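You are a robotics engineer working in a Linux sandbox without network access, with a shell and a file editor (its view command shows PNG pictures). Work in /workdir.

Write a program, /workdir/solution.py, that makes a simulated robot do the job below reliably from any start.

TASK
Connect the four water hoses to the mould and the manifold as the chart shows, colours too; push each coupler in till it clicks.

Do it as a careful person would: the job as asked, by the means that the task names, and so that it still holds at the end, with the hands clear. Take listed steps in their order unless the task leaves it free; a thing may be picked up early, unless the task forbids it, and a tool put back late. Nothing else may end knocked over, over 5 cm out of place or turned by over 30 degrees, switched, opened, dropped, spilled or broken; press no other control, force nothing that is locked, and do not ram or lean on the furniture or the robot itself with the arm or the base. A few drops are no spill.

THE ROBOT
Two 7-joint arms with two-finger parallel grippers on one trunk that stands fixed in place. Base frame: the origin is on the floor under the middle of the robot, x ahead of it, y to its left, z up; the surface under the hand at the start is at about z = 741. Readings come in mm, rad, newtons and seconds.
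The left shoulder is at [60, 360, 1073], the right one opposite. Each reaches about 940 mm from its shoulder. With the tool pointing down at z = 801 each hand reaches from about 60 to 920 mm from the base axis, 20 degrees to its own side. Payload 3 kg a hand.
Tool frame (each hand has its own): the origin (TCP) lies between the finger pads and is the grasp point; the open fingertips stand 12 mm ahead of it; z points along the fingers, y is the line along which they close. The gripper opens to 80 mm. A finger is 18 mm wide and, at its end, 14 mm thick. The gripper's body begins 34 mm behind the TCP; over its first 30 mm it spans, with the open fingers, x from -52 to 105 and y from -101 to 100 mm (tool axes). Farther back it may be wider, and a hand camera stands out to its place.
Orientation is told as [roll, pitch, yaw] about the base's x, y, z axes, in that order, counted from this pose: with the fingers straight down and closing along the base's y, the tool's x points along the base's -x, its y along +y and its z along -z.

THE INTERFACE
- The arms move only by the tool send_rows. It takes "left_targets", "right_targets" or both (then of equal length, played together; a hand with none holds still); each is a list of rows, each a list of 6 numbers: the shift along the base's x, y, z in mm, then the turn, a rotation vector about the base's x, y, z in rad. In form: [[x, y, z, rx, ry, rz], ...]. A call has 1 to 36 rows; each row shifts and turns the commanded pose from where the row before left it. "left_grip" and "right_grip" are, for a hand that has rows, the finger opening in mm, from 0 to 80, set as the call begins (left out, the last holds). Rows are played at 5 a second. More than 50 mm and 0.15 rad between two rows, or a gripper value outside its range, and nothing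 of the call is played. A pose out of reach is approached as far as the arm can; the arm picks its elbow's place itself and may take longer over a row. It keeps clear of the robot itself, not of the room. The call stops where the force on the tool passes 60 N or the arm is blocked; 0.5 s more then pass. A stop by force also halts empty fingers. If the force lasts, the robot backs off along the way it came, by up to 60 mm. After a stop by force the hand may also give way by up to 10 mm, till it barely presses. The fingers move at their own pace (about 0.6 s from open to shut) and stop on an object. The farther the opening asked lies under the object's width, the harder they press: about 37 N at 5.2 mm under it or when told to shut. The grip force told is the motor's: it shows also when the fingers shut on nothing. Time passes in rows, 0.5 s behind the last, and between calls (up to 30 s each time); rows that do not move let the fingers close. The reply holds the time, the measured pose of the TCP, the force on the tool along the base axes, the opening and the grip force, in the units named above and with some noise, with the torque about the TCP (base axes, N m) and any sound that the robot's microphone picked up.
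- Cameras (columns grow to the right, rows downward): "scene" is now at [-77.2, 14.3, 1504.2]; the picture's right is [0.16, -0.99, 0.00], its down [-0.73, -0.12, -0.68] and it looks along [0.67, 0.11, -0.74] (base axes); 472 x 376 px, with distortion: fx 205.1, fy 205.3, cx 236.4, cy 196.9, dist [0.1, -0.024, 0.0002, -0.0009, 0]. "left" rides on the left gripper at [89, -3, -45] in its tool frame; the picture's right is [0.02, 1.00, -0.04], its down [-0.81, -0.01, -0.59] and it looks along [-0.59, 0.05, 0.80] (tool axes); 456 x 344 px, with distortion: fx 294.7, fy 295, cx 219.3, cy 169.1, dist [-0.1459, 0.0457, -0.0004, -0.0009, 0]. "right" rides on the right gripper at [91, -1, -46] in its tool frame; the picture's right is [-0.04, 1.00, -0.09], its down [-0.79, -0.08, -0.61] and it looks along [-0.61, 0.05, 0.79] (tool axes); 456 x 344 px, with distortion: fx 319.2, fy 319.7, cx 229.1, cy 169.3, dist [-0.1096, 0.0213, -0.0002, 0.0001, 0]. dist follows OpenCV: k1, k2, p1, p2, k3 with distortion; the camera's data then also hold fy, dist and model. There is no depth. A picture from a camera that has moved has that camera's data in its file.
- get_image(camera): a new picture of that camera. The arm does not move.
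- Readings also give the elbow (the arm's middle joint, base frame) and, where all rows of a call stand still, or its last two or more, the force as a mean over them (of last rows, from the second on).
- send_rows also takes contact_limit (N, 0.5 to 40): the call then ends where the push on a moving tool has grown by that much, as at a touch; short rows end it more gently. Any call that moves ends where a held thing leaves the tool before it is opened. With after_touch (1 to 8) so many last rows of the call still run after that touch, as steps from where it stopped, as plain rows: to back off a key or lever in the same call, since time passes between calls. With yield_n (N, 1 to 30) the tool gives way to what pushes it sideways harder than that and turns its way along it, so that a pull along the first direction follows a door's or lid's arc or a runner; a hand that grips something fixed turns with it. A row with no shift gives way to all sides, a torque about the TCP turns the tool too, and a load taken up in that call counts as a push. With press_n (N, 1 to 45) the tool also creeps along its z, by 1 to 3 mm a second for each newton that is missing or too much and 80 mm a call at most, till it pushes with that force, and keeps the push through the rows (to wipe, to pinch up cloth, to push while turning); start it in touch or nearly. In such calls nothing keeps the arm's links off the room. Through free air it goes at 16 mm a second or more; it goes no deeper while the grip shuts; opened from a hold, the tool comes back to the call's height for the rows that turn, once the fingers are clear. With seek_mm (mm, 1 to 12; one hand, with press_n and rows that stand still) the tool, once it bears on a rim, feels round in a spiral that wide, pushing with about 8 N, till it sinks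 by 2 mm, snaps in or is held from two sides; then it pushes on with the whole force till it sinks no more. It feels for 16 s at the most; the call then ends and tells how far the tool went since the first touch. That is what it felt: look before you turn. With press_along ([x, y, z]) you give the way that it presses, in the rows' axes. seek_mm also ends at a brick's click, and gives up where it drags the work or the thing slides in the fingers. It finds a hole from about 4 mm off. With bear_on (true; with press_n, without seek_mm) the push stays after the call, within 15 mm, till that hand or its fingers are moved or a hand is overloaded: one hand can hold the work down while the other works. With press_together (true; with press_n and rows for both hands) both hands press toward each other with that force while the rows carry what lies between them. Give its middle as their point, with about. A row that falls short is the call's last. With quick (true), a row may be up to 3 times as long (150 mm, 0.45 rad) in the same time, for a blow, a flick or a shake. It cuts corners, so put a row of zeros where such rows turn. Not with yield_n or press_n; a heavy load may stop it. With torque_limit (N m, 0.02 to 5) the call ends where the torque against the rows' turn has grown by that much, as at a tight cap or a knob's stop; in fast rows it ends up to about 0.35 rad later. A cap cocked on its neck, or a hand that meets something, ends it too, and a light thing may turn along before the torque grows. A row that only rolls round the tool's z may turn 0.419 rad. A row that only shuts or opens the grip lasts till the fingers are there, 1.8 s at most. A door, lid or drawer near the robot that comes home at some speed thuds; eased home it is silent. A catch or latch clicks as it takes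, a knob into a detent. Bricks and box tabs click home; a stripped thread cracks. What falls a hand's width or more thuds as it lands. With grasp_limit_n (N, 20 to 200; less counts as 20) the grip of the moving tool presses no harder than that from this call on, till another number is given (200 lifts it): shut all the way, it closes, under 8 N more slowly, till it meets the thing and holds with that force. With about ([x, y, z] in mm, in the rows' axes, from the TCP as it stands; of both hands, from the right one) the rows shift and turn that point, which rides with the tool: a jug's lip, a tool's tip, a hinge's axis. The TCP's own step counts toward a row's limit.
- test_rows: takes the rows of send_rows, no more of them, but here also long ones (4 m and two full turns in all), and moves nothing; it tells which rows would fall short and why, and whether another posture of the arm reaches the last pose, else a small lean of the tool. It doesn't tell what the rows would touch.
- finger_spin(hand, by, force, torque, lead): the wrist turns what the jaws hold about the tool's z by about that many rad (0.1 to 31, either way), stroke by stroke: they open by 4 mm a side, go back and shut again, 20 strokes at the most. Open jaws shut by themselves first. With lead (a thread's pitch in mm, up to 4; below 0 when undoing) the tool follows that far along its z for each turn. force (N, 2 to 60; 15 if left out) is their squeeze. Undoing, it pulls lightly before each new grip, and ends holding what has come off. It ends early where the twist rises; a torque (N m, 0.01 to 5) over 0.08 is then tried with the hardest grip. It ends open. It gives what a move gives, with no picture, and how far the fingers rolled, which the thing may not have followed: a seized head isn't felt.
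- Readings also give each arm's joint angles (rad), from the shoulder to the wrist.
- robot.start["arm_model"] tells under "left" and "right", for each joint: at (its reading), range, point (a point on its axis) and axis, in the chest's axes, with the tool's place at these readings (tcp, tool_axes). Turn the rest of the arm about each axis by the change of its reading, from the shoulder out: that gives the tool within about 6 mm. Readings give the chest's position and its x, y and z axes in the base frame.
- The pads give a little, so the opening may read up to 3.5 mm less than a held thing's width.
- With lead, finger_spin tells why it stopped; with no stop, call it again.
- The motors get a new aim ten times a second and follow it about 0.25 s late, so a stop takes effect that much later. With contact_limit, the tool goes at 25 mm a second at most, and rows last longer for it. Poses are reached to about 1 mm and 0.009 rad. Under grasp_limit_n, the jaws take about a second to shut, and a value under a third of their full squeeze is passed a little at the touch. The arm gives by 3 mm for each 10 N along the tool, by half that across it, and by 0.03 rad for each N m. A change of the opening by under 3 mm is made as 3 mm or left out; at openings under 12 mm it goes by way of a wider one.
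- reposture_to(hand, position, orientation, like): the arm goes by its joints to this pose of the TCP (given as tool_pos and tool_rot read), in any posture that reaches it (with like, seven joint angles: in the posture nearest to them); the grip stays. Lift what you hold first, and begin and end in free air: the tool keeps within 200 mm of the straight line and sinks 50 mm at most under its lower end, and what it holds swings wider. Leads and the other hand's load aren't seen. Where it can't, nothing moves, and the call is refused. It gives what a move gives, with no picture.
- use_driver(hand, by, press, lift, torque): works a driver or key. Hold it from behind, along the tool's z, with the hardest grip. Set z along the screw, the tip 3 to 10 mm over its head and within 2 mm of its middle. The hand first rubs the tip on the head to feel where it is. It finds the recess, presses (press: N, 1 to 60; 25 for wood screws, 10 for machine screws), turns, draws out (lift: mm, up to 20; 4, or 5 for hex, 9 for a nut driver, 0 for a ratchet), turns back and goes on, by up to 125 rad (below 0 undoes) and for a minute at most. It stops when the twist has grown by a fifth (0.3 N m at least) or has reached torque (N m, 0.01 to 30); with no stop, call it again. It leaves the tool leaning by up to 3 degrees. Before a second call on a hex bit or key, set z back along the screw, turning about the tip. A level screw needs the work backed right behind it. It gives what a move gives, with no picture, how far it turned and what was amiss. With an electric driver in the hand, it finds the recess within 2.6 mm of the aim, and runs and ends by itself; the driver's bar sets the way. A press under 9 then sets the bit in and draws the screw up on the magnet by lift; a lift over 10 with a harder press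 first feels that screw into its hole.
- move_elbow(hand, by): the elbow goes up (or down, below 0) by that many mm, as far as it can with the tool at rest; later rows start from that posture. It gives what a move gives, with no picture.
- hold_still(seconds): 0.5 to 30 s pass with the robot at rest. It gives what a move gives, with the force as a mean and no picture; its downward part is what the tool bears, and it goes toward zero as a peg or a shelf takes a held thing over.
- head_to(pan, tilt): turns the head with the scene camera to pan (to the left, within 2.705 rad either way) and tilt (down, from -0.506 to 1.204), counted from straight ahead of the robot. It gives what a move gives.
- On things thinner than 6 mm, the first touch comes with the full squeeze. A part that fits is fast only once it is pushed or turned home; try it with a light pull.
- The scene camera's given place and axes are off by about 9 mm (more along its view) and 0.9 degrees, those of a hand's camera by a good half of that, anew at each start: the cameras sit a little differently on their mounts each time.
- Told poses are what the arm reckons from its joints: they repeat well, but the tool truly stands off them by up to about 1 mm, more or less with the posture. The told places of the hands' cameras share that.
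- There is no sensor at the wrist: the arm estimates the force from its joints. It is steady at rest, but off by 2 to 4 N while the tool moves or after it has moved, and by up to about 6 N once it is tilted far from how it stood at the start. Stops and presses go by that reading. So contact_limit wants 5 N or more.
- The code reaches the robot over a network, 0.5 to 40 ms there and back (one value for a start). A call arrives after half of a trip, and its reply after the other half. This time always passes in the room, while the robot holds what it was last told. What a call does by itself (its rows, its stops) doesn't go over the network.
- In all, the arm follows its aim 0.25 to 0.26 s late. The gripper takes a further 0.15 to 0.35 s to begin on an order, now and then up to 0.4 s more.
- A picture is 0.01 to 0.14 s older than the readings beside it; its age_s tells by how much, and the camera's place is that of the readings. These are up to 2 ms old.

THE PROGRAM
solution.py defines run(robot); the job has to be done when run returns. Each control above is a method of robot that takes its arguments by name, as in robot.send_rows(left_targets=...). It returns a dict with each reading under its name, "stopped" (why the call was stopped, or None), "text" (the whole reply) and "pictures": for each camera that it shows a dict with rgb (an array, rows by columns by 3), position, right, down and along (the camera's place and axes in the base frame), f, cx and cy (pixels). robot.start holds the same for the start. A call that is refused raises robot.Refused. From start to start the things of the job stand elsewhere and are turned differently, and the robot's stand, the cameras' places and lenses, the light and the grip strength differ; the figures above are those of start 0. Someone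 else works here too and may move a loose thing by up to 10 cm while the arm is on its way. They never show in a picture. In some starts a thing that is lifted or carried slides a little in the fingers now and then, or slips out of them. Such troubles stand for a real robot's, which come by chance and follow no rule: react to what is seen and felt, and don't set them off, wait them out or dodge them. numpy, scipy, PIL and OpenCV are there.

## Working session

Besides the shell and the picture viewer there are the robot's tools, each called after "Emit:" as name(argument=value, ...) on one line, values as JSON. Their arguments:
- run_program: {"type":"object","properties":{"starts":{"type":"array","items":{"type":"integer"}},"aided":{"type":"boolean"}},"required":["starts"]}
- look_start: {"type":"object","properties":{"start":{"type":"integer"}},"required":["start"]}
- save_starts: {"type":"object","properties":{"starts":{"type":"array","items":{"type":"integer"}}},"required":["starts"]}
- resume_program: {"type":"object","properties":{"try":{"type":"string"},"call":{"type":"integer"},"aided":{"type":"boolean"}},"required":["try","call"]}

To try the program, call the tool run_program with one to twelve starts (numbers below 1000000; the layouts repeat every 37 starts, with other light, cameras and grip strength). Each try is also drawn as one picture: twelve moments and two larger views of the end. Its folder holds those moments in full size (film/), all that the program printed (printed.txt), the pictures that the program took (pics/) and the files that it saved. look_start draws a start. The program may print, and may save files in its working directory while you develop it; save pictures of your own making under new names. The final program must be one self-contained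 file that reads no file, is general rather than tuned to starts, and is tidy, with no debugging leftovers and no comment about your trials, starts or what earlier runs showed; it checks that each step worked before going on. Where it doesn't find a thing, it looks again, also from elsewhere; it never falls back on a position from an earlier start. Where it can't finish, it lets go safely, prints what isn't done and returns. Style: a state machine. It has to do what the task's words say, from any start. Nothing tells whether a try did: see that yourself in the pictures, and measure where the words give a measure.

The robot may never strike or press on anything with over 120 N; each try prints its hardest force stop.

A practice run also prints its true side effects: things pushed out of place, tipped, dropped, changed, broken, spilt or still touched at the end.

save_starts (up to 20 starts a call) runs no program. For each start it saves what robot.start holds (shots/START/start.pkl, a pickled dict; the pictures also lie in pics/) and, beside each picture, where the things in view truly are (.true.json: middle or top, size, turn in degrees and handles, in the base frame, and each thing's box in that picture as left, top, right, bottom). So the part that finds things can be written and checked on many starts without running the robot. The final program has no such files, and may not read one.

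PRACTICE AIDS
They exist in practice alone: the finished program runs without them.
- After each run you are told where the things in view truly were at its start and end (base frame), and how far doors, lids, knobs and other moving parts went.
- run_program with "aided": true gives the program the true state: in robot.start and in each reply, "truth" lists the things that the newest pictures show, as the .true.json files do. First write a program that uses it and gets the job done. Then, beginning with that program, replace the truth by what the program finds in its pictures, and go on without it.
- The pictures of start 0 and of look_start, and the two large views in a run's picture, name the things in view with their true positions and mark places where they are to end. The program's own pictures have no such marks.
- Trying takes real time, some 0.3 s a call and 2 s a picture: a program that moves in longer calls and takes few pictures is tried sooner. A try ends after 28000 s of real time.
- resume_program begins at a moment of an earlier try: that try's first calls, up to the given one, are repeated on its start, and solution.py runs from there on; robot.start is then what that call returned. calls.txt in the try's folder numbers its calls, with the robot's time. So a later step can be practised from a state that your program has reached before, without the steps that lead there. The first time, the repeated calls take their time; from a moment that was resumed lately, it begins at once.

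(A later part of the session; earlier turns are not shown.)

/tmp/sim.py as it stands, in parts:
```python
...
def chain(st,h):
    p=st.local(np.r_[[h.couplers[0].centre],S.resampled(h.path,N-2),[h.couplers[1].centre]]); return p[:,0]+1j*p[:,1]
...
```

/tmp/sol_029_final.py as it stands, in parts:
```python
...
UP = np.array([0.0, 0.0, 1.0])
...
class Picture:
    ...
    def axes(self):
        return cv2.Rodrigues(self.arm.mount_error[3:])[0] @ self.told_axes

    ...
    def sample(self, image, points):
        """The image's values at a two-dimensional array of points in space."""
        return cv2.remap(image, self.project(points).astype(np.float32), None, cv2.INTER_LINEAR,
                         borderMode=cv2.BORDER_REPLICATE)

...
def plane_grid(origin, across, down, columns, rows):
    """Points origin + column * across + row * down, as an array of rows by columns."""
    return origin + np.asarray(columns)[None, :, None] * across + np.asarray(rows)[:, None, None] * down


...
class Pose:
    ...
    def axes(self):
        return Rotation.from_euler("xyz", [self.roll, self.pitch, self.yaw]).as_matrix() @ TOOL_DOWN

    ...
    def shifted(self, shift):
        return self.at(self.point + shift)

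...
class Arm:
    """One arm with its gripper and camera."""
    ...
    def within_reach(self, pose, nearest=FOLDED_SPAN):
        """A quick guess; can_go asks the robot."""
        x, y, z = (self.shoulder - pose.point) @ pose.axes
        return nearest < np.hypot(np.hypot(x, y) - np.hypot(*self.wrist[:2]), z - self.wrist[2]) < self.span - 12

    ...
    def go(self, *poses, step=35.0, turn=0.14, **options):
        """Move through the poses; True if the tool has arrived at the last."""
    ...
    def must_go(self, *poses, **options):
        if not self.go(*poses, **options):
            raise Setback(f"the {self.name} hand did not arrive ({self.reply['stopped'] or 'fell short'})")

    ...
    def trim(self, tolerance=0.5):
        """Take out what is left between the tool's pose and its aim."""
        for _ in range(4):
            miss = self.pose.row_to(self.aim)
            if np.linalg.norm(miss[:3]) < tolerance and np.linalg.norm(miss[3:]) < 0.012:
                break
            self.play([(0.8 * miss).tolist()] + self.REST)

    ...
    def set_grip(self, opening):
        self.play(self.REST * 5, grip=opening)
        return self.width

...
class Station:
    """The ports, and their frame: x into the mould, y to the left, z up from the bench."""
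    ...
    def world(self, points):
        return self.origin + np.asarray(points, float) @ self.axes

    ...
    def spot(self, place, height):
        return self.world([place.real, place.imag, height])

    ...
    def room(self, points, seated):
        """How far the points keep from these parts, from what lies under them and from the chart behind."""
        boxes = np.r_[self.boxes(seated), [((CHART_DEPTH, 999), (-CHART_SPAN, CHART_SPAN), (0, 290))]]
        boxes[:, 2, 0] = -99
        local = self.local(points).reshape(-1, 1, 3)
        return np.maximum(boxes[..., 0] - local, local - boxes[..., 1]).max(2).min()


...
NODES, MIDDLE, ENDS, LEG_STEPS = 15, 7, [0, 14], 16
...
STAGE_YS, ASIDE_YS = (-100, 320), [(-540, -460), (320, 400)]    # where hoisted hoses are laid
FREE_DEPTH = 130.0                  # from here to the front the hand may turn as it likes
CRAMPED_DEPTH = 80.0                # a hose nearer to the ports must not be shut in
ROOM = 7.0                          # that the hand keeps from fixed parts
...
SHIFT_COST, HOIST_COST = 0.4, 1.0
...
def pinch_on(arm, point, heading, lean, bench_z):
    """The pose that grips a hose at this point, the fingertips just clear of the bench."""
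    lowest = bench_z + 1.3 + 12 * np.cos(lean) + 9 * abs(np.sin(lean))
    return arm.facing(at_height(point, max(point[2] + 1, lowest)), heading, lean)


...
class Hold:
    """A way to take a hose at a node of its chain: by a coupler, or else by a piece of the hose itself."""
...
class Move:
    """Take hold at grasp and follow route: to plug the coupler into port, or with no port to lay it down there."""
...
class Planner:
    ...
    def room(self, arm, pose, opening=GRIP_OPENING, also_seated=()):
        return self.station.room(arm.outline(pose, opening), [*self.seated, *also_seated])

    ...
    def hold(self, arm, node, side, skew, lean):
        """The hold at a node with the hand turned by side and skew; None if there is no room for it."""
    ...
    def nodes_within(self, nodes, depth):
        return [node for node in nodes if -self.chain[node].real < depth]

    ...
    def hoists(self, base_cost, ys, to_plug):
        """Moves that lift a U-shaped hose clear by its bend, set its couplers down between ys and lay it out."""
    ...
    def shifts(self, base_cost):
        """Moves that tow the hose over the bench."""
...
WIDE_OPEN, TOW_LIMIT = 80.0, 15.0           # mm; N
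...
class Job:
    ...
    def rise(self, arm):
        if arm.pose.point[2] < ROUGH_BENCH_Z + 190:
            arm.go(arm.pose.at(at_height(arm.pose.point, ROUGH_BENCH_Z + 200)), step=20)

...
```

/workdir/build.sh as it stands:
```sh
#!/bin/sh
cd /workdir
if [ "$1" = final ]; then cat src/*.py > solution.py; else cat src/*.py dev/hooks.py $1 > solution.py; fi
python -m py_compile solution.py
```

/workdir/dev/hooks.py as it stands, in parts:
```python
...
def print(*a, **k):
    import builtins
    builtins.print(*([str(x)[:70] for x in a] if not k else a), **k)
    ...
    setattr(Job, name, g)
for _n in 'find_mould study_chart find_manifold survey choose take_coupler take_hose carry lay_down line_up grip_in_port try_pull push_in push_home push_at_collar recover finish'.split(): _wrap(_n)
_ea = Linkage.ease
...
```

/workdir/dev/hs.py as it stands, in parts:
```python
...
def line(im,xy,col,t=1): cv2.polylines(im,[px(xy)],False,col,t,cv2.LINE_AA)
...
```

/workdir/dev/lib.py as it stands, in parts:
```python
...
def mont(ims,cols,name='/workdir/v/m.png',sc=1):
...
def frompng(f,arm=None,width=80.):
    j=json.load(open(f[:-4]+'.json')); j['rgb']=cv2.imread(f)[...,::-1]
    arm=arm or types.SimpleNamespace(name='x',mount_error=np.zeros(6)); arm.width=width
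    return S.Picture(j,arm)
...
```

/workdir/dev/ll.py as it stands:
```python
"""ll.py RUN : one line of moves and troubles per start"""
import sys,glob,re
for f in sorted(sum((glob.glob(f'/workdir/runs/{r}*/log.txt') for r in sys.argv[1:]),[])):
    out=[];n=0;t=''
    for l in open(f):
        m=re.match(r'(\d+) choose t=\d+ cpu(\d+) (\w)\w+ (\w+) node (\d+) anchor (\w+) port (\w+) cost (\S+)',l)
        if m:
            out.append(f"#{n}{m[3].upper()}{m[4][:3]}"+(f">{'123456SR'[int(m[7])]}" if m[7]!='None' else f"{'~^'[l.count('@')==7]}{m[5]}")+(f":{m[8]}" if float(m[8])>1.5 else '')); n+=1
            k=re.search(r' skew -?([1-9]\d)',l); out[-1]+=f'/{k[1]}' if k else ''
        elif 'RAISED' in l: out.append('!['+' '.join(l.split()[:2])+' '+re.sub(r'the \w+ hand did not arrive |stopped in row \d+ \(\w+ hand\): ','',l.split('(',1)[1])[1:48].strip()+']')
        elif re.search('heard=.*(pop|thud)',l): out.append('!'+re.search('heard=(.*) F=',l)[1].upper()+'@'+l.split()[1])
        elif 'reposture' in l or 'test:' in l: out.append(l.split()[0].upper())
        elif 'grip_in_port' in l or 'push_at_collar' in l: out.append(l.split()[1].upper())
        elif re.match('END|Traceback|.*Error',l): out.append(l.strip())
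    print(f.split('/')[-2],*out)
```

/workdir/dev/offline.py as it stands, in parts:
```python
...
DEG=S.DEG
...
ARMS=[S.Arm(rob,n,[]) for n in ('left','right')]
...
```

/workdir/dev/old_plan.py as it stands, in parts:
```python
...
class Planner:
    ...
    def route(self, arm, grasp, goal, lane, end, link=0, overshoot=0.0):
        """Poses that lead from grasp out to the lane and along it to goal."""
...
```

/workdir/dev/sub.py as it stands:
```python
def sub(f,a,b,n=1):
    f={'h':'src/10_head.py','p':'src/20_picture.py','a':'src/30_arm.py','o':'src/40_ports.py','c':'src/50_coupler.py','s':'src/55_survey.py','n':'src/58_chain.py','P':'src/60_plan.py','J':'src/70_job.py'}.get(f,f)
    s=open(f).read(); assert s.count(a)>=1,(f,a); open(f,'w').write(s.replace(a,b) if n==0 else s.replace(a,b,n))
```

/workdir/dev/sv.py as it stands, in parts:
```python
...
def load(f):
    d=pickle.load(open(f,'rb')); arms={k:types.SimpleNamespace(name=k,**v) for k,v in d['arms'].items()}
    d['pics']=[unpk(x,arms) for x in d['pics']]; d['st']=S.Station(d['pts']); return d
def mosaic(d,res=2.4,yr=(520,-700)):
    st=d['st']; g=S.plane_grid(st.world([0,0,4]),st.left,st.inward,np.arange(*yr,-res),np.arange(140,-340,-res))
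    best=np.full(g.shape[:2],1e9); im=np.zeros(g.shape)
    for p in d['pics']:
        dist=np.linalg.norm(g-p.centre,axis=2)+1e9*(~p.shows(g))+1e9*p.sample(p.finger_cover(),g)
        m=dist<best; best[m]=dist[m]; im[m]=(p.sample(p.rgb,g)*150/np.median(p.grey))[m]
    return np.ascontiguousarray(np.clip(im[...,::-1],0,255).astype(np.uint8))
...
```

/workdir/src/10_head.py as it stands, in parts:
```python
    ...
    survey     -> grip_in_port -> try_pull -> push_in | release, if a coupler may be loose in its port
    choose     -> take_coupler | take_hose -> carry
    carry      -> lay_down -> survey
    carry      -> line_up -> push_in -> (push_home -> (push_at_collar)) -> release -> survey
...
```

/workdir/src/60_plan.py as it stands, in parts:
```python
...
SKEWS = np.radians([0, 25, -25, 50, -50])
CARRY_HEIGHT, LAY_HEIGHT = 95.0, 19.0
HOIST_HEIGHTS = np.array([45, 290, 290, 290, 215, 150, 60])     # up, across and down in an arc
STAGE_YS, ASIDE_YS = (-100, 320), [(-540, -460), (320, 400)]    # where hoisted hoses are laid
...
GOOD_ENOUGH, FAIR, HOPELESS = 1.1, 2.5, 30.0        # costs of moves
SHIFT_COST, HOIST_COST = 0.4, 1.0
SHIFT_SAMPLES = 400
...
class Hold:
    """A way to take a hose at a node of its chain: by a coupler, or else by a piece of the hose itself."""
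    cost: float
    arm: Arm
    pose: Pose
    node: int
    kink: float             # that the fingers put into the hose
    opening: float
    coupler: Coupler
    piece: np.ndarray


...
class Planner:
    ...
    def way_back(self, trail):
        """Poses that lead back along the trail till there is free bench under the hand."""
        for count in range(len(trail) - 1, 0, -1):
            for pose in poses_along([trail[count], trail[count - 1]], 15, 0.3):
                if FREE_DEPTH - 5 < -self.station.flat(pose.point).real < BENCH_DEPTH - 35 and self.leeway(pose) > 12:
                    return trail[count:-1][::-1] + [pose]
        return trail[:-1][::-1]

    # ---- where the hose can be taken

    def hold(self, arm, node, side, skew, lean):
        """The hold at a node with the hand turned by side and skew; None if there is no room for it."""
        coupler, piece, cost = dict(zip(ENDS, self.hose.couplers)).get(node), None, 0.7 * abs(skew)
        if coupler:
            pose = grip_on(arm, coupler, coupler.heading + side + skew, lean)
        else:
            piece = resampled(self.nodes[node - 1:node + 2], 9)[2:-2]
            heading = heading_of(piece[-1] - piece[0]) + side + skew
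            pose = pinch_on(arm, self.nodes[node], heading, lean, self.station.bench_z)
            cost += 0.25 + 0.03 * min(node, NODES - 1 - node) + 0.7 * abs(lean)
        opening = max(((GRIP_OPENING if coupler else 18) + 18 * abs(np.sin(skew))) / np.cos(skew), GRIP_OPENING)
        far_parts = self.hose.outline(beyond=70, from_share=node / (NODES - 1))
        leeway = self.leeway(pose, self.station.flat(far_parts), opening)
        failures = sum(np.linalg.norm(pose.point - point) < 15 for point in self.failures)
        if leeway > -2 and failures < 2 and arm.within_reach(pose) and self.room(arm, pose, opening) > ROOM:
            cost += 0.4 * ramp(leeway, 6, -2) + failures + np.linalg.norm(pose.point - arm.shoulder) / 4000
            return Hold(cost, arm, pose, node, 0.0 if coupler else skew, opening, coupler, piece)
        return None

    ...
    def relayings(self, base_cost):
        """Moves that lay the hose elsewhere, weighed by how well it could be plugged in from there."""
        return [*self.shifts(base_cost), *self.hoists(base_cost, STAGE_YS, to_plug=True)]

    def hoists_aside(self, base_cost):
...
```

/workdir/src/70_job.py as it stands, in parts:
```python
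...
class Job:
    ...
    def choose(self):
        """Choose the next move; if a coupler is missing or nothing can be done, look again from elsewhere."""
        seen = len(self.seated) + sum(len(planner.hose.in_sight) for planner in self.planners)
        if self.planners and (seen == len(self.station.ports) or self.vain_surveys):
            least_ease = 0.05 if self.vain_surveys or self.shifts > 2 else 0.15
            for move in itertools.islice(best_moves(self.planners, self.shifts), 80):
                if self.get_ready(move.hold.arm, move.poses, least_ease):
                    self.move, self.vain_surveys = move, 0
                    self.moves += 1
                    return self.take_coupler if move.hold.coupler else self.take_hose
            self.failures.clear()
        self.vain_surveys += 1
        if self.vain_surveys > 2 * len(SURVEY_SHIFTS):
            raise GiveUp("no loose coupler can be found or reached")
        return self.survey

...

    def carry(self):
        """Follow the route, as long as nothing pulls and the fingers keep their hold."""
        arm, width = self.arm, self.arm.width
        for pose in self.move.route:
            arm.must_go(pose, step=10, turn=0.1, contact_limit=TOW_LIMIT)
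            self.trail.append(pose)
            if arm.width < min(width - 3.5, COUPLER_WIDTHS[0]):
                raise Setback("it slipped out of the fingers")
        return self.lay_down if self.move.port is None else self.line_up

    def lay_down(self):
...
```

View /workdir/v/e.png

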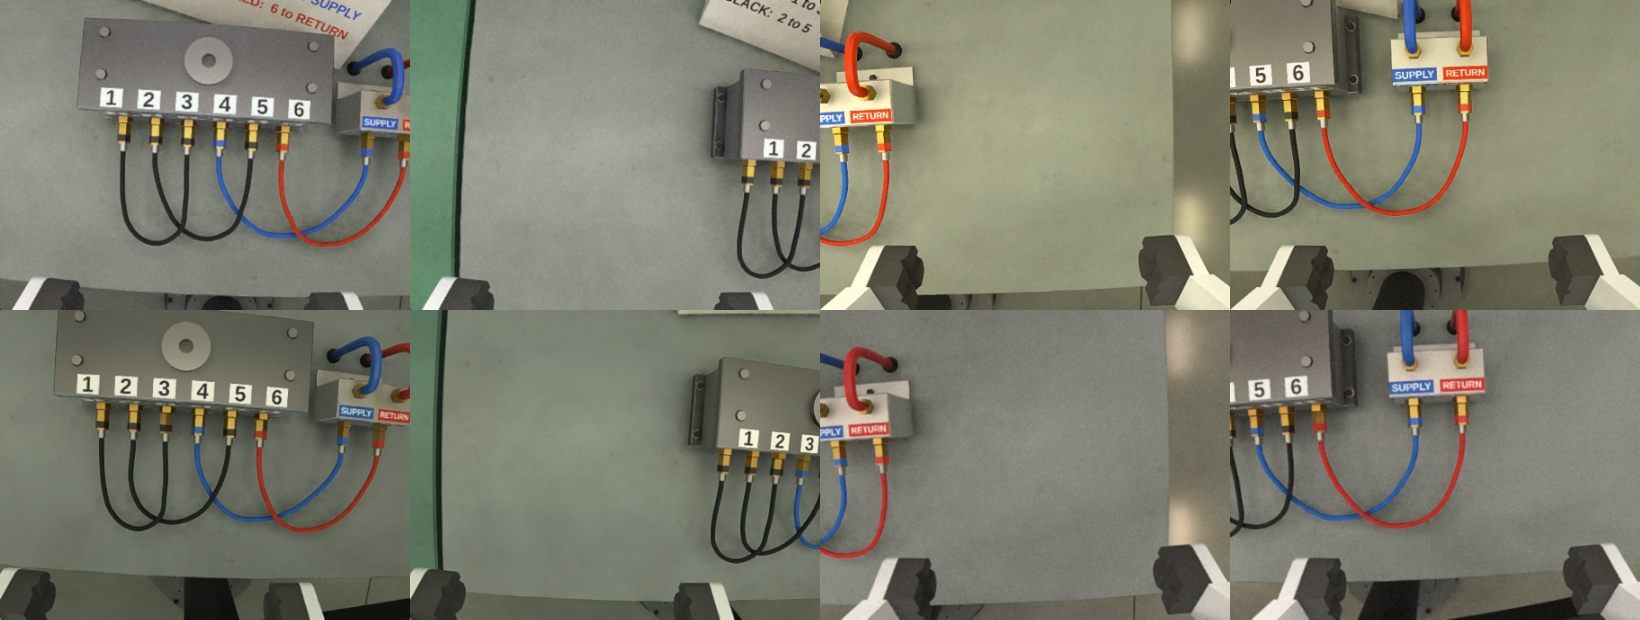

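```bash
cd /workdir && cat dev/near.py dev/near2.py | head -70; cat dev/lib.py; cat dev/why.py
```

```text
import sys; sys.path.insert(0,'/workdir/dev')
from offline import *
from multiprocessing import Pool
L,R=ARMS
print(R.linkage.ends.round(2), R.wrist.round(), R.span.round())
def one(a):
    x,y,h=a; out=[]
    c=S.Coupler('',np.array([x,y,749.5]),h*DEG)
    for arm in (R,L):
        best=-1
        for hh in (h,h+360*arm.side):
            if not arm.can_face(hh*DEG): continue
            g=S.grip_on(arm,c,hh*DEG,S.LEANS[0])
            if not arm.within_reach(g): continue
            end=arm.facing([max(x,440),y,840],(hh-h)*DEG,S.LEANS[0])
            if not arm.can_face((hh-h)*DEG): continue
            best=max(best,arm.linkage.ease(S.PARK_POSTURES,[arm.park,g.shifted(200*S.UP),g,g.shifted(90*S.UP),end]).max())
        out.append(max(best,-.9))
    return out
if __name__=='__main__':
  with Pool(4) as p:
    for h in (-130,-100,-80,-50,0,50,75):
        print('heading',h)
        ys=range(-560,41,100)
        for x in (310,360,410,460):
            print('  ',x,' '.join(f"{y}:{r:5.2f}/{l:5.2f}" for y,(r,l) in zip(ys,p.map(one,[(x,y,h) for y in ys]))))
import sys; sys.path.insert(0,'/workdir/dev')
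from offline import *
L,R=ARMS
rng=np.random.default_rng(0); rows=[]
for i in range(700):
    arm=(L,R)[i%2]; x=rng.uniform(300,520); y=arm.side*rng.uniform(100,560); h=rng.uniform(-75,140)*arm.side
    c=S.Coupler('',np.array([x,y,749.5]),h*DEG); g=S.grip_on(arm,c,h*DEG,S.LEANS[0])
    end=arm.facing([max(x,450),y*.6,840],0,S.LEANS[0])
    e=arm.linkage.ease(S.PARK_POSTURES,[arm.park,g.shifted(200*S.UP),g,g.shifted(90*S.UP),end]).max()
    a,b,z=(arm.shoulder-g.point)@g.axes
    rows.append((np.hypot(np.hypot(a,b)-np.hypot(*arm.wrist[:2]),z-arm.wrist[2]),e,h*arm.side))
r=np.array(rows)
for lo in range(120,400,20):
    s=(r[:,0]>=lo)&(r[:,0]<lo+20); print(lo,s.sum(),'ok15 %.2f ok05 %.2f'%((r[s,1]>.15).mean(),(r[s,1]>.05).mean()), ' h>-45: %.2f'%(r[s&(r[:,2]>-45),1]>.15).mean())
import sys,glob,pickle,types,numpy as np,cv2
def loadsrc():
    m=types.ModuleType('sol'); sys.modules['sol']=m
    for f in sorted(glob.glob('/workdir/src/*.py')): exec(compile(open(f).read(),f,'exec'),m.__dict__)
    return m
S=loadsrc()
def unpk(d,arms):
    p=S.Picture.__new__(S.Picture); p.__dict__.update(d); p.arm=arms[d['arm']]
    p.rgb=d['rgb'].astype(np.float32); p.grey=p.rgb.mean(2); p.maps=p._colour_maps(); return p
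def data(folder):
    d=pickle.load(open(folder+'/data.pkl','rb'))
    arms={k:types.SimpleNamespace(name=k,**v) for k,v in d['arms'].items()}
    for k in ('chart','survey'): d[k]=[unpk(x,arms) for x in d[k]]
    d['first']=unpk(d['first'],arms); d['st']=S.Station(d['pts'][:6]); return d
def bgr(p,rot=True):
    a=np.clip(p.rgb[...,::-1],0,255).astype(np.uint8)
    return np.ascontiguousarray(a[::-1,::-1] if rot else a)
def mont(ims,cols,name='/workdir/v/m.png',sc=1):
    h=max(i.shape[0] for i in ims); w=max(i.shape[1] for i in ims)
    ims=[np.clip(i,0,255).astype(np.uint8) for i in ims]
    ims=[np.dstack([i]*3) if i.ndim==2 else i for i in ims]
    ims=[np.pad(i,((0,h-i.shape[0]+2),(0,w-i.shape[1]+2),(0,0))) for i in ims]
    while len(ims)%cols: ims.append(ims[0]*0)
    o=np.vstack([np.hstack(ims[i:i+cols]) for i in range(0,len(ims),cols)])
    if sc!=1: o=cv2.resize(o,None,fx=sc,fy=sc,interpolation=cv2.INTER_AREA if sc<1 else cv2.INTER_CUBIC)
    cv2.imwrite(name,o)
import json
def frompng(f,arm=None,width=80.):
    j=json.load(open(f[:-4]+'.json')); j['rgb']=cv2.imread(f)[...,::-1]
    arm=arm or types.SimpleNamespace(name='x',mount_error=np.zeros(6)); arm.width=width
    return S.Picture(j,arm)
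def overlay(p,c,half=70,sc=2):
    H,W=p.grey.shape; u=p.project(c.point(3.)).round().astype(int)
    gx,gy=np.meshgrid(np.arange(-half,half,1/sc)+u[0],np.arange(-half,half,1/sc)+u[1])
    im=cv2.remap((255*(bgr(p,False)/255.)**.7).astype(np.uint8),gx.astype(np.float32),gy.astype(np.float32),cv2.INTER_CUBIC)
    m=c.brass(p,np.c_[gx.ravel(),gy.ravel()],.3).reshape(gx.shape)>.5
    cv2.drawContours(im,cv2.findContours(m.astype(np.uint8),cv2.RETR_LIST,cv2.CHAIN_APPROX_NONE)[0],-1,(0,255,0),1)
    m=cv2.remap(p.finger_cover(),gx.astype(np.float32),gy.astype(np.float32),cv2.INTER_LINEAR)>.5
    cv2.drawContours(im,cv2.findContours(m.astype(np.uint8),cv2.RETR_LIST,cv2.CHAIN_APPROX_NONE)[0],-1,(255,255,0),1)
    return im
"""why.py folder i ... : what the planner makes of survey i"""
import sys; sys.path.insert(0,'/workdir/dev')
from offline import *
def setup(folder,i):
    d=load(sorted(glob.glob(f'/workdir/runs/{folder}/sv*.pkl'))[i])
    J=S.Job.__new__(S.Job); J.station=d['st']; J.circuit=CIRCUIT; J.seated=d['seated']; J.arms=ARMS; J.failures=d['failures']; J.chance=np.random.default_rng(0)
    return d,J,J.plan_for(S.Bench(d['pics'],d['st'],d['seated']))
def show(m):
    st=m.planner.station
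    return f"{m.cost:.1f} {m.hold.arm.name[0].upper()} {m.planner.hose.colour} n{m.hold.node} port {m.port} lean {m.grasp.pitch/DEG:.0f} open {m.hold.opening:.0f} "+' '.join(f"{st.flat(p.point).real:.0f},{st.flat(p.point).imag:.0f}@{(m.hold.arm.heading(p)-st.heading)/DEG:.0f}" for p in m.route)
def ease(m): a=m.hold.arm; return a.linkage.ease(S.PARK_POSTURES,[a.park,*m.poses]).max()
if __name__=='__main__':
    ims=[]
    for a in sys.argv[1:]:
        if not a.lstrip('-').isdigit(): folder=a; continue
        d,J,Ps=setup(folder,int(a)); print('==',folder,a,d['seated']); im=mosaic(d)
        for P in Ps: cline(im,P.chain,(255,255,255))
        P=min(Ps,key=S.Planner.place_in_line)
        print(P.hose.colour,P.hose.anchor,'len %.0f'%S.length_of(P.hose.path),'holds',[(h.arm.name[0],h.node) for h in P.holds(P.seen_ends,S.LEANS,[0],[0])],sorted({h.node for h in P.holds([*P.seen_ends,*range(2,13)],S.TOW_LEANS,S.SKEWS)}))
        for name,ms in (('plug',list(P.plugs())),('relay',P.relayings(.4))):
            ms.sort(key=lambda m:m.cost); print(' ',name,len(ms))
            for m in ms[:1]: print('    raw',show(m),P.is_passable(m))
            for m in S.itertools.islice(S.ranked(ms),3): print('    ok ',show(m),'ease %.2f'%ease(m))
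        for k,m in enumerate(S.itertools.islice(S.best_moves(Ps,0),80)):
            if ease(m)>=.15:
                print('  chosen',k,show(m)); cline(im,np.array([d['st'].flat(p.point) for p in m.route]),(0,255,255)); cline(im,predict(m.planner,m),(0,255,0)); break
        cv2.putText(im,f'{folder[9:]} #{a}',(4,14),0,.5,(0,255,255),1); ims.append(im)
    mont(ims,3)
```

Emit:
save_starts(starts=[25,62,99,136,173,210,247,284,31,68,105,142])

```text
shots/25: start.pkl, pics/000_scene.true.json, pics/000_right.true.json, pics/000_left.true.json
shots/62: start.pkl, pics/000_scene.true.json, pics/000_right.true.json, pics/000_left.true.json
shots/99: start.pkl, pics/000_scene.true.json, pics/000_right.true.json, pics/000_left.true.json
shots/136: start.pkl, pics/000_scene.true.json, pics/000_right.true.json, pics/000_left.true.json
shots/173: start.pkl, pics/000_scene.true.json, pics/000_right.true.json, pics/000_left.true.json
shots/210: start.pkl, pics/000_scene.true.json, pics/000_right.true.json, pics/000_left.true.json
shots/247: start.pkl, pics/000_scene.true.json, pics/000_right.true.json, pics/000_left.true.json
shots/284: start.pkl, pics/000_scene.true.json, pics/000_right.true.json, pics/000_left.true.json
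shots/31: start.pkl, pics/000_scene.true.json, pics/000_right.true.json, pics/000_left.true.json
shots/68: start.pkl, pics/000_scene.true.json, pics/000_right.true.json, pics/000_left.true.json
shots/105: start.pkl, pics/000_scene.true.json, pics/000_right.true.json, pics/000_left.true.json
shots/142: start.pkl, pics/000_scene.true.json, pics/000_right.true.json, pics/000_left.true.json
```

```bash
cd /workdir && python - <<'EOF'
import json,glob
for s in (25,62,99,136,173,210,247,284,31,68,105,142):
    j=json.load(open(f'shots/{s}/pics/000_scene.true.json')); j=j if isinstance(j,list) else j['things']
    print(s,' '.join(f"{t['name'][:3]}{'H' if 'water hose' in t['name'] else ''}{[int(x) for x in t['centre'][:2]]}" for t in j if t['name'][:3] in('blu','red')), {t['name'] for t in j if 'hose' not in t['name']})
EOF
cat dev/offline.py | head -80
```

```text
25 bluH[578, 14] blu[598, 235] blu[596, -208] redH[349, 112] red[401, 309] red[426, -85] set()
62 bluH[578, 14] blu[598, 235] blu[596, -208] redH[347, 112] red[402, 306] red[425, -85] set()
99 bluH[578, 13] blu[598, 235] blu[596, -209] redH[350, 111] red[401, 311] red[427, -86] set()
136 bluH[578, 14] blu[598, 235] blu[596, -208] redH[348, 111] red[401, 308] red[426, -85] set()
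173 bluH[578, 15] blu[598, 235] blu[595, -206] redH[347, 112] red[402, 305] red[425, -84] set()
210 bluH[578, 15] blu[598, 235] blu[595, -205] redH[347, 115] red[403, 302] red[424, -83] set()
247 bluH[578, 13] blu[598, 235] blu[596, -208] redH[352, 112] red[399, 317] red[426, -86] set()
284 bluH[578, 13] blu[598, 235] blu[596, -209] redH[350, 111] red[401, 312] red[426, -86] set()
31 bluH[481, -2] blu[429, 216] blu[533, -220] redH[315, -60] red[410, 130] red[326, -274] set()
68 bluH[464, 6] blu[424, 225] blu[535, -205] redH[306, -52] red[420, 104] red[334, -258] set()
105 bluH[479, -7] blu[426, 211] blu[536, -224] redH[311, -54] red[424, 113] red[335, -261] set()
142 bluH[478, -6] blu[427, 212] blu[536, -223] redH[308, -57] red[422, 107] red[334, -263] set()
"""closed loop of the planner on its own hose model: offline.py [names]"""
import sys; sys.path.insert(0,'/workdir/dev')
from hs import *
import time,os
DEG=S.DEG
rob=types.SimpleNamespace(start=pickle.load(open('/workdir/shots/0/start.pkl','rb')))
ARMS=[S.Arm(rob,n,[]) for n in ('left','right')]
def from_chain(st,col,ch,anchor,both=False):
    pts=np.array([st.spot(z,4) for z in ch])
    cs=[S.Coupler(col,st.spot(a,8.5),st.heading+np.angle(a-b)) for a,b in ((ch[0],ch[1]),(ch[-1],ch[-2]))]
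    return S.Hose(pts[1:-1],cs,[] if both else cs if anchor is None else cs[:1],anchor)
def planners(st,loose,done,seated,rng,failures=()):
    out=[]
    for h in loose:
        h.burdens=[o for o in h.burdens or () if o in loose]
        pair=[tuple(p) for c,*p in CIRCUIT if c==h.colour and (h.anchor in p if h.anchor is not None else not set(p)&set(seated))][-1]
        out.append(S.Planner(h,pair,[o for o in loose+done if o is not h],st,seated,ARMS,list(failures),rng))
    return out
COL=dict(black=(0,0,0),red=(0,0,255),blue=(255,80,0))
def draw(st,hoses):
    im=np.full((215,500,3),190,np.uint8); line(im,np.array([[-285,600],[-285,-800]]),(90,90,90))
    for (x0,x1),(y0,y1),_ in st.boxes(): cv2.rectangle(im,tuple(px([x0,y0])[0]),tuple(px([x1,y1])[0]),(90,90,90))
    for h in hoses:
        line(im,st.local(h.path),COL[h.colour],2)
        for c in h.couplers: line(im,st.local(c.point(np.array([-25,20]))),(0,170,220),4)
    return im
def predict(P,m):
    st=P.station
    places=np.array([[P.chain[m.hold.node]]+[st.flat(p.point) for p in m.route[1:]]]); turns=np.array([[p.yaw-m.grasp.yaw for p in m.route]])
    if len(m.route)==7: return hoisted(P.chain,m.hold.node,places[0,-1],turns[0,-1])
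    if m.port is not None:
        ch=P.chain[::-1] if m.hold.node else P.chain
        return P.follow(ch[None],np.array([0]),np.c_[places,[-11.5+1j*st.port_ys[m.port]]],np.c_[turns,turns[:,-1]])[-1,0][::-1]
    held=np.array([m.hold.node]); r=P.follow(P.chain[None],held,places)[-1]
    return P.follow(r,held,np.full((1,2),np.nan))[-1,0]
if __name__=='__main__':
  if not os.path.exists('/tmp/init.pkl'): pickle.dump([(d['name'],d['st'],hoses_of(d)[1]) for d in initial()],open('/tmp/init.pkl','wb'))
  ims=[]
  for name,st,loose in pickle.load(open('/tmp/init.pkl','rb')):
    if sys.argv[1:] and name not in sys.argv[1:]: continue
    done=[];seated={};rng=np.random.default_rng(0);shifts=0;out=[];t=time.time()
    for it in range(18):
        if not loose: break
        m=next(S.best_moves(planners(st,loose,done,seated,rng),shifts),None)
        if m is None: out.append('STUCK'); break
        P=m.planner; h=P.hose; r=predict(P,m)
        tag=f"{m.hold.arm.name[0].upper()}{h.colour[:3]}"+(f">{'123456SR'[m.port]}" if m.port is not None else f"{'~^'[len(m.route)==7]}{m.hold.node}")+f":{m.cost:.1f}"; out.append(tag)
        im=draw(st,loose+done); line(im,st.local([p.point for p in m.route]),(255,255,255)); cline(im,r,(0,160,0)); cv2.putText(im,name+' '+tag,(4,14),0,.5,(0,0,0),1)
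        if m.port is None or m.cost>1.1: ims.append(im)
        loose.remove(h)
        if m.port is None: shifts+=1; loose.append(from_chain(st,h.colour,r,h.anchor))
        else:
            shifts=0; seated[m.port]=h.colour
            (loose if h.anchor is None else done).append(from_chain(st,h.colour,r,m.port,h.anchor is not None))
    print(name,f'{time.time()-t:.0f}s',*out,flush=True)
  mont(ims[:16],4,os.environ.get('OUT','/workdir/v/m.png'),sc=.75)
```

```bash
cd /workdir && cat > /tmp/m25.py <<'EOF'
import sys; sys.path.insert(0,'/workdir/dev')
from offline import *
d='/workdir/runs/030_start25/pics/'
pts=np.array([[607.5,y,785.] for y in (209,161,113,65,17,-31)]+[[606.5,-168,785],[606.5,-234,785]]); st=S.Station(pts)
ps=[frompng(d+n+'.png') for n in ('074_right','077_right','083_left','086_left')]
for p,n in zip(ps,'rrll'):
    a=ARMS[n=='r']; p.arm.__dict__.update(camera_axes=a.camera_axes,camera_place=a.camera_place)
ims=[]
for n in ('008_left','011_left','029_left','086_left'):
    p=frompng(d+n+'.png')
    g=S.plane_grid(st.world([0,0,0]),-st.left,-st.inward,np.arange(-190,200,.5),np.arange(-30,80,.5))
    im=np.ascontiguousarray(p.sample(p.rgb,g)[...,::-1]); im=(255*(im/255)**.6).astype(np.uint8)
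    for x in range(-70,30,10): cv2.line(im,(0,int((30-x)*2)),(30 if x else 780,int((30-x)*2)),(0,255,255)); cv2.line(im,(480,int((30-x)*2)),(490,int((30-x)*2)),(0,255,255))
    ims.append(im)
mont(ims,2)
EOF
python /tmp/m25.py; cat src/58_chain.py | head -20
```

```text
# ---------------------------------------------------------------- how a hose follows the hand
# A hose is taken as a springy chain seen from above: a row of nodes x + iy in the
# station's frame, the first and the last of them its couplers.

NODES, MIDDLE, ENDS, LEG_STEPS = 15, 7, [0, 14], 16
BENDING, COUPLER_DRAG, HELD_DRAG = 1e7, 390.0, 1e6      # counted in the drag of 1 mm of hose on the bench
HANGING_BENDING = {"black": 1e7, "blue": 5e6, "red": 5e6}   # where it hangs from the hand, a long hose gives more
KEPT_BEND = {"black": 2.3, "blue": 0.7, "red": 0.7}     # the bend that a hose tends to, against the one it lies in


def link_angles(chains):
    return np.unwrap(np.angle(np.diff(chains)))


def relaxed_angles(chains, colour):
    """The links' angles, from the first on, where nothing strains the hose: it has a set bend in its middle."""
    angles = link_angles(chains)
    bend = np.clip(KEPT_BEND[colour] * (angles[..., -1:] - angles[..., :1]), -np.pi, np.pi)
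    return bend * ndtr(np.linspace(-3.6, 3.6, NODES - 1))
```

View /workdir/v/m.png

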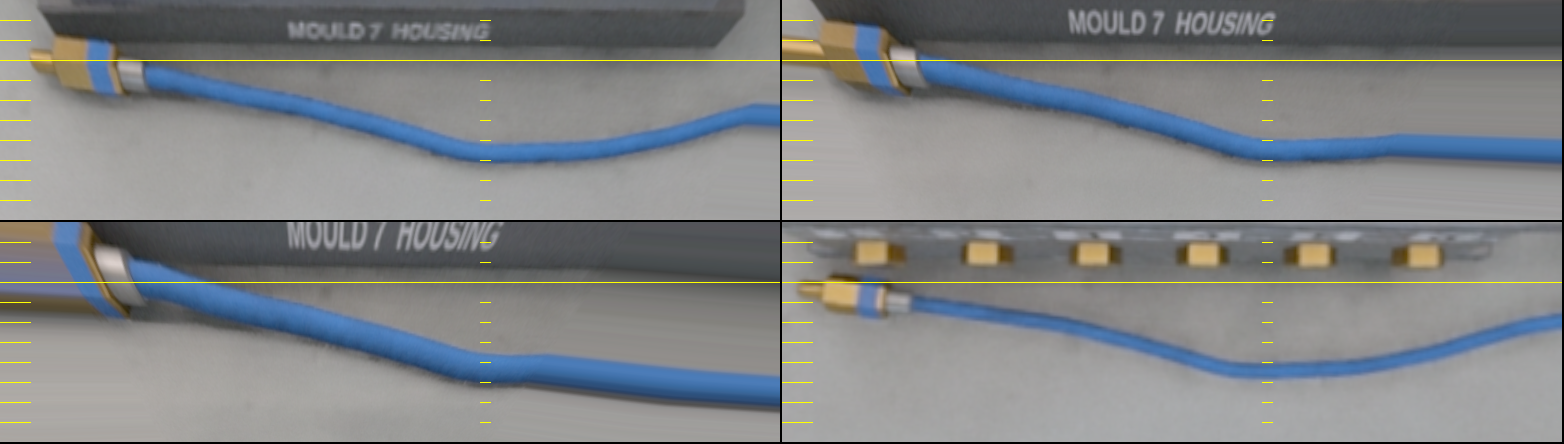

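```bash
cd /workdir && cp -r src /tmp/src_030 && cat > /tmp/e.py <<'EOF'
import sys; sys.path.insert(0,'dev')
from sub import sub
sub('P', """CARRY_HEIGHT, LAY_HEIGHT = 95.0, 19.0
""", """RAKE_LEAN, RAKE_GAP = -28 * DEG, 15.0       # away from the mould; of the TCP behind the hose
CARRY_HEIGHT, LAY_HEIGHT = 95.0, 19.0
""")
sub('P', "SHIFT_COST, HOIST_COST = 0.4, 1.0", "SHIFT_COST, HOIST_COST, RAKE_COST = 0.4, 1.0, 1.8")
sub('P', '''    """A way to take a hose at a node of its chain: by a coupler, or else by a piece of the hose itself."""''',
 '''    """A way to take a hose at a node of its chain: by a coupler, by a piece of the hose, or with neither to rake it."""''')
sub('P', """    kink: float             # that the fingers put into the hose
    opening: float
    coupler: Coupler
    piece: np.ndarray
""", """    kink: float = 0.0       # that the fingers put into the hose
    opening: float = 0.0
    coupler: Coupler = None
    piece: np.ndarray = None
""")
sub('P', """        return [*self.shifts(base_cost), *self.hoists(base_cost, STAGE_YS, to_plug=True)]
""", '''        return [*self.shifts(base_cost), *self.hoists(base_cost, STAGE_YS, to_plug=True), *self.rakings(base_cost)]

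    def rakings(self, base_cost):
        """Moves that draw a hose out with the fingertips, if it lies too near the ports to be gripped."""
        station = self.station
        if self.hose.anchor is not None or self.is_free_u or self.depth > CRAMPED_DEPTH:
            return
        for node, arm in itertools.product(self.nodes_within(range(2, NODES - 2), FREE_DEPTH - 30), self.arms):
            start = self.chain[node] + RAKE_GAP
            pose, end = (pinch_on(arm, station.spot(place, 0), station.heading + arm.side * np.pi, lean,
                                  station.bench_z + 1)
                         for place, lean in ((start, RAKE_LEAN), (complex(-FREE_DEPTH, start.imag), 0.0)))
            failures = self.failures_at(pose)
            if failures < 2 and arm.within_reach(pose) and self.room(arm, pose, 0) > ROOM:
                cost = RAKE_COST + failures + start.real / 200 + np.linalg.norm(pose.point - arm.shoulder) / 4000
                yield Move(base_cost + cost, self, Hold(cost, arm, pose, node), pose, [pose, end])
''')
sub('P', """        failures = sum(np.linalg.norm(pose.point - point) < 15 for point in self.failures)
""", """        failures = self.failures_at(pose)
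""")
sub('P', """    # ---- where the hose can be taken
""", """    # ---- where the hose can be taken

    def failures_at(self, pose):
        return sum(np.linalg.norm(pose.point - point) < 15 for point in self.failures)
""")
sub('J', """                    return self.take_coupler if move.hold.coupler else self.take_hose
""", """                    if move.hold.coupler:
                        return self.take_coupler
                    return self.rake if move.hold.piece is None else self.take_hose
""")
sub('J', """    def carry(self):
""", '''    def rake(self):
        """Set the shut fingers down behind the hose, and draw it away from the ports."""
        arm, move = self.arm, self.move
        arm.must_go(move.grasp.shifted(200 * UP), move.grasp.shifted(80 * UP), grip=0)
        arm.trim(0.8)
        arm.must_go(move.grasp, move.route[-1], step=5, contact_limit=10)
        arm.go(move.route[-1].shifted(40 * UP + 5 * self.station.inward), step=12)
        arm.set_grip(WIDE_OPEN)
        self.rise(arm)
        self.shifts += 1
        self.surveys = 0
        return self.survey

    def carry(self):
''')
sub('h', """    choose     -> take_coupler | take_hose -> carry
""", """    choose     -> rake -> survey, if a hose lies too near the ports to be gripped
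    choose     -> take_coupler | take_hose -> carry
""")
sub('dev/hooks.py', "take_hose carry", "take_hose rake carry")
EOF
python /tmp/e.py; awk 'length>120' src/*.py; cat > /tmp/c.py <<'EOF'
import sys; sys.path.insert(0,'/workdir/dev')
from offline import *
lo=[]
for f in glob.glob('/workdir/shots/*/start.pkl'):
    rob=types.SimpleNamespace(start=pickle.load(open(f,'rb')))
    for n in ('left','right'):
        a=S.Arm(rob,n,[]); p=S.pinch_on(a,np.array([500,0,0.]),a.side*np.pi,S.RAKE_LEAN,1.)
        lo.append((p.point+a.body@p.axes.T)[:,2].min())
print(np.sort(lo).round(1))
EOF
python /tmp/c.py
```

```text
[11.2 11.2 11.3 11.4 11.5 11.6 11.6 11.8 12.  12.  12.1 12.1 12.1 12.1
 12.2 12.2 12.4 12.5 12.6 12.7 12.7 12.7 12.7 12.7 13.  13.1 13.1 13.1
 13.1 13.4 13.6 13.8 13.9 13.9 13.9 13.9 14.  14.1 14.3 14.4 14.5 14.5
 14.5 14.6 14.7 14.8 14.9 14.9 15.1 15.1 15.1 15.1 15.2 15.2 15.4 15.5
 15.6 15.7 15.7 15.7 15.8 15.8 15.8 15.8 15.8 15.9 16.4 16.5 16.5 16.5
 16.6 16.6 16.6 16.7 16.8 17.1 17.2 17.3 17.4 17.7 17.8 18.2]
```

```bash
cd /workdir && cat > /tmp/e.py <<'EOF'
import sys; sys.path.insert(0,'dev')
from sub import sub
sub('J', """        arm.go(move.route[-1].shifted(40 * UP + 5 * self.station.inward), step=12)
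        arm.set_grip(WIDE_OPEN)
        self.rise(arm)
        self.shifts += 1
        self.surveys = 0
        return self.survey
""", """        return self.lay_down
""")
sub('h', "rake -> survey, if", "rake -> lay_down, if")
EOF
python /tmp/e.py; ./build.sh
```

```text
(no output)
```

Emit:
run_program(starts=[25,62,31,68])

```text
start 25: the program ran to its end; ended at 1038 s after 566 calls; force stops 0; side effects: none; picture: runs/032_start25/film.png
truly, at the start (base frame, mm): blue water hose middle [578.0, 14.0, 738.0]; blue hose coupler middle [598.0, 235.0, 741.0], turned -7.0 degrees; blue hose coupler middle [596.0, -208.0, 741.0], turned -175.0 degrees; red water hose middle [349.0, 112.0, 738.0]; red hose coupler middle [401.0, 309.0, 741.0], turned -38.0 degrees; red hose coupler middle [426.0, -85.0, 741.0], turned -148.0 degrees; black water hose middle [605.0, 374.0, 738.0]; black hose coupler middle [717.0, 392.0, 741.0], turned -105.0 degrees; black hose coupler middle [710.0, 310.0, 741.0], turned -103.0 degrees; black water hose middle [516.0, -313.0, 738.0]; black hose coupler middle [623.0, -280.0, 741.0], turned -99.0 degrees; black hose coupler middle [629.0, -351.0, 741.0], turned -86.0 degrees
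truly, at the end (base frame, mm): blue water hose middle [488.0, -52.0, 764.0]; blue hose coupler middle [596.0, 65.0, 785.0], turned -90.0 degrees; blue hose coupler middle [595.0, -168.0, 785.0], turned -90.0 degrees; red water hose middle [483.0, -132.0, 767.0]; red hose coupler middle [595.0, -31.0, 785.0], turned -90.0 degrees; red hose coupler middle [595.0, -234.0, 785.0], turned -90.0 degrees; black water hose middle [486.0, 160.0, 773.0]; black hose coupler middle [596.0, 209.0, 785.0], turned -90.0 degrees; black hose coupler middle [596.0, 113.0, 785.0], turned -90.0 degrees; black water hose middle [489.0, 89.0, 770.0]; black hose coupler middle [596.0, 161.0, 785.0], turned -90.0 degrees; black hose coupler middle [596.0, 17.0, 785.0], turned -90.0 degrees
All four hoses are connected.

start 62: the program ran to its end; ended at 1072 s after 587 calls; force stops 0; side effects: none; picture: runs/032_start62/film.png
truly, at the start (base frame, mm): blue water hose middle [578.0, 14.0, 738.0]; blue hose coupler middle [598.0, 235.0, 741.0], turned -7.0 degrees; blue hose coupler middle [596.0, -208.0, 741.0], turned -175.0 degrees; red water hose middle [347.0, 112.0, 738.0]; red hose coupler middle [402.0, 306.0, 741.0], turned -42.0 degrees; red hose coupler middle [425.0, -85.0, 741.0], turned -149.0 degrees; black water hose middle [605.0, 374.0, 738.0]; black hose coupler middle [717.0, 392.0, 741.0], turned -105.0 degrees; black hose coupler middle [710.0, 310.0, 741.0], turned -104.0 degrees; black water hose middle [516.0, -313.0, 738.0]; black hose coupler middle [623.0, -280.0, 741.0], turned -99.0 degrees; black hose coupler middle [629.0, -352.0, 741.0], turned -87.0 degrees
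truly, at the end (base frame, mm): blue water hose middle [488.0, -52.0, 764.0]; blue hose coupler middle [596.0, 65.0, 785.0], turned -90.0 degrees; blue hose coupler middle [595.0, -168.0, 785.0], turned -90.0 degrees; red water hose middle [483.0, -132.0, 767.0]; red hose coupler middle [595.0, -31.0, 785.0], turned -90.0 degrees; red hose coupler middle [595.0, -234.0, 785.0], turned -90.0 degrees; black water hose middle [486.0, 160.0, 773.0]; black hose coupler middle [596.0, 209.0, 785.0], turned -90.0 degrees; black hose coupler middle [596.0, 113.0, 785.0], turned -90.0 degrees; black water hose middle [489.0, 89.0, 770.0]; black hose coupler middle [596.0, 161.0, 785.0], turned -90.0 degrees; black hose coupler middle [596.0, 17.0, 785.0], turned -90.0 degrees
All four hoses are connected.

start 31: the program ran to its end; ended at 1218 s after 664 calls; force stops 0; side effects: none; picture: runs/032_start31/film.png
truly, at the start (base frame, mm): blue water hose middle [481.0, -2.0, 744.0]; blue hose coupler middle [429.0, 216.0, 748.0], turned 15.0 degrees; blue hose coupler middle [533.0, -220.0, 748.0], turned -171.0 degrees; red water hose middle [315.0, -60.0, 744.0]; red hose coupler middle [410.0, 130.0, 748.0], turned -41.0 degrees; red hose coupler middle [326.0, -274.0, 748.0], turned -165.0 degrees; black water hose middle [634.0, 328.0, 744.0]; black hose coupler middle [756.0, 298.0, 748.0], turned -124.0 degrees; black hose coupler middle [682.0, 218.0, 748.0], turned -131.0 degrees; black water hose middle [301.0, -386.0, 747.0]; black hose coupler middle [404.0, -320.0, 748.0], turned -79.0 degrees; black hose coupler middle [417.0, -432.0, 748.0], turned -83.0 degrees
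truly, at the end (base frame, mm): blue water hose middle [461.0, -81.0, 771.0]; blue hose coupler middle [582.0, 21.0, 791.0], turned -97.0 degrees; blue hose coupler middle [554.0, -210.0, 791.0], turned -97.0 degrees; red water hose middle [447.0, -159.0, 775.0]; red hose coupler middle [570.0, -74.0, 791.0], turned -97.0 degrees; red hose coupler middle [546.0, -275.0, 791.0], turned -97.0 degrees; black water hose middle [479.0, 57.0, 776.0]; black hose coupler middle [593.0, 117.0, 791.0], turned -97.0 degrees; black hose coupler middle [576.0, -26.0, 791.0], turned -97.0 degrees; black water hose middle [486.0, 136.0, 783.0]; black hose coupler middle [599.0, 164.0, 791.0], turned -97.0 degrees; black hose coupler middle [587.0, 69.0, 791.0], turned -97.0 degrees
All four hoses are connected.

start 68: the program ran to its end; ended at 1000 s after 559 calls; force stops 0; side effects: none; picture: runs/032_start68/film.png
truly, at the start (base frame, mm): blue water hose middle [464.0, 6.0, 744.0]; blue hose coupler middle [424.0, 225.0, 748.0], turned 13.0 degrees; blue hose coupler middle [535.0, -205.0, 748.0], turned -151.0 degrees; red water hose middle [306.0, -52.0, 744.0]; red hose coupler middle [420.0, 104.0, 748.0], turned -64.0 degrees; red hose coupler middle [334.0, -258.0, 748.0], turned -163.0 degrees; black water hose middle [633.0, 326.0, 744.0]; black hose coupler middle [759.0, 300.0, 748.0], turned -119.0 degrees; black hose coupler middle [682.0, 218.0, 748.0], turned -131.0 degrees; black water hose middle [300.0, -385.0, 747.0]; black hose coupler middle [403.0, -317.0, 748.0], turned -79.0 degrees; black hose coupler middle [415.0, -432.0, 748.0], turned -82.0 degrees
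truly, at the end (base frame, mm): blue water hose middle [462.0, -79.0, 771.0]; blue hose coupler middle [582.0, 21.0, 791.0], turned -97.0 degrees; blue hose coupler middle [554.0, -210.0, 791.0], turned -97.0 degrees; red water hose middle [447.0, -161.0, 774.0]; red hose coupler middle [570.0, -74.0, 791.0], turned -97.0 degrees; red hose coupler middle [546.0, -275.0, 791.0], turned -97.0 degrees; black water hose middle [484.0, 128.0, 782.0]; black hose coupler middle [599.0, 164.0, 791.0], turned -97.0 degrees; black hose coupler middle [587.0, 69.0, 791.0], turned -97.0 degrees; black water hose middle [480.0, 63.0, 780.0]; black hose coupler middle [593.0, 117.0, 791.0], turned -97.0 degrees; black hose coupler middle [576.0, -26.0, 791.0], turned -97.0 degrees
Setback: the hose is not where it was
All four hoses are connected.
```

```bash
cd /workdir && python dev/ll.py 031; grep -B2 -A3 " rake" runs/031_start25/log.txt runs/031_start62/log.txt -h | cut -c1-200
```

```text
grep: runs/031_start25/log.txt: No such file or directory
grep: runs/031_start62/log.txt: No such file or directory
```

```bash
cd /workdir && ls runs | grep -c ^031; python dev/ll.py 032; grep -B2 -A2 " rake" runs/032_start25/log.txt runs/032_start62/log.txt -h | cut -c1-200; python - <<'EOF'
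import glob,json,sys
sys.path.insert(0,'/workdir/dev')
from offline import *
fs=sorted(glob.glob('/workdir/runs/030_start31/pics/*.png'),key=lambda f:int(f.split('/')[-1].split('_')[0]))
d=load(sorted(glob.glob('/workdir/runs/032_start31/sv*.pkl'))[0]); st=d['st']
sv=[f for f in fs[20:] if json.load(open(f[:-4]+'.json'))['position'][2]>1130]
print(len(sv))
ims=[]
for i in range(0,len(sv)-3,4):
    ps=[frompng(f) for f in sv[i:i+4]]
    for p,f in zip(ps,sv[i:i+4]):
        a=ARMS['right' in f]; p.arm.__dict__.update(camera_axes=a.camera_axes,camera_place=a.camera_place)
    im=mosaic(dict(d,pics=ps,seated={})); cv2.putText(im,f"#{i//4} c{sv[i].split('/')[-1].split('_')[0]}",(4,24),0,.9,(0,255,255),2); ims.append(im)
print(ims[0].shape)
mont(ims[:32],4,sc=400/ims[0].shape[1])
EOF
```

```text
0
032_start25 #0Lblu~8:2.2 #1Rblu~0:2.5/50 #2Rblu>S #3Lblu>4 #4Lred>6 #5Rred>R #6Rbla^7 #7Lbla>5 #8Lbla>2 #9Lbla^7 #10Lbla>3 #11Lbla>1 END moves 12 setbacks 0 seated 8
032_start31 #0Lblu>4 #1Rblu~4:2.3 #2Rblu>S #3Lred>6 #4Lbla^7:7.3 #5Lbla>5:6.5 #6Lbla>2:6.4 #7Rred~6:7.8 #8Lred>R TEST: TEST: TEST: TEST: TEST: TEST: #9Lbla~11:2.4 #10Lbla>3 #11Lbla>1 END moves 12 setbacks 0 seated 8
032_start62 #0Lblu~8:2.2 #1Rblu~0:2.5/50 #2Rblu>S #3Lblu>4 #4Lred~12 #5Rred>R #6Lred>6 #7Rbla^7 #8Lbla>5 #9Lbla>2 #10Lbla^7 #11Lbla>3 #12Lbla>1 END moves 13 setbacks 0 seated 8
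032_start68 #0Lblu>4 #1Rblu>S #2Lred>6 #3Lred>R TEST: TEST: #4Lbla^8:2.2 ![267 take_hose the hose is not where it was') [-331.1 -431.9] #5Lbla^7:2.5 TEST: TEST: #6Rbla~12:3.0 #7Rbla>5 #8Lbla>2 #9Lbla>3 #10Lbla>1 END moves 11 setbacks 1 seated 8
    ease -0.35 -0.10 0.15 0.52
73 choose t=97 cpu1 left blue node 8 anchor None port None cost 2.2 lean -28 skew 0 route [-30 -43]@180 [-130  -43]@180
76 rake t=111 cpu0 
85 survey t=136 cpu2 6:14.4/0.43 L0 S0 U0
    ease -0.07 -0.07 -0.02 0.07
--
    ease -0.35 -0.11 0.15 0.52
73 choose t=96 cpu1 left blue node 8 anchor None port None cost 2.2 lean -28 skew 0 route [-30 -42]@180 [-130  -42]@180
76 rake t=110 cpu0 
85 survey t=137 cpu2 6:14.4/0.41 L0 S0 U0
    ease 0.48 0.45 0.44 0.03
124
(200, 509, 3)
```

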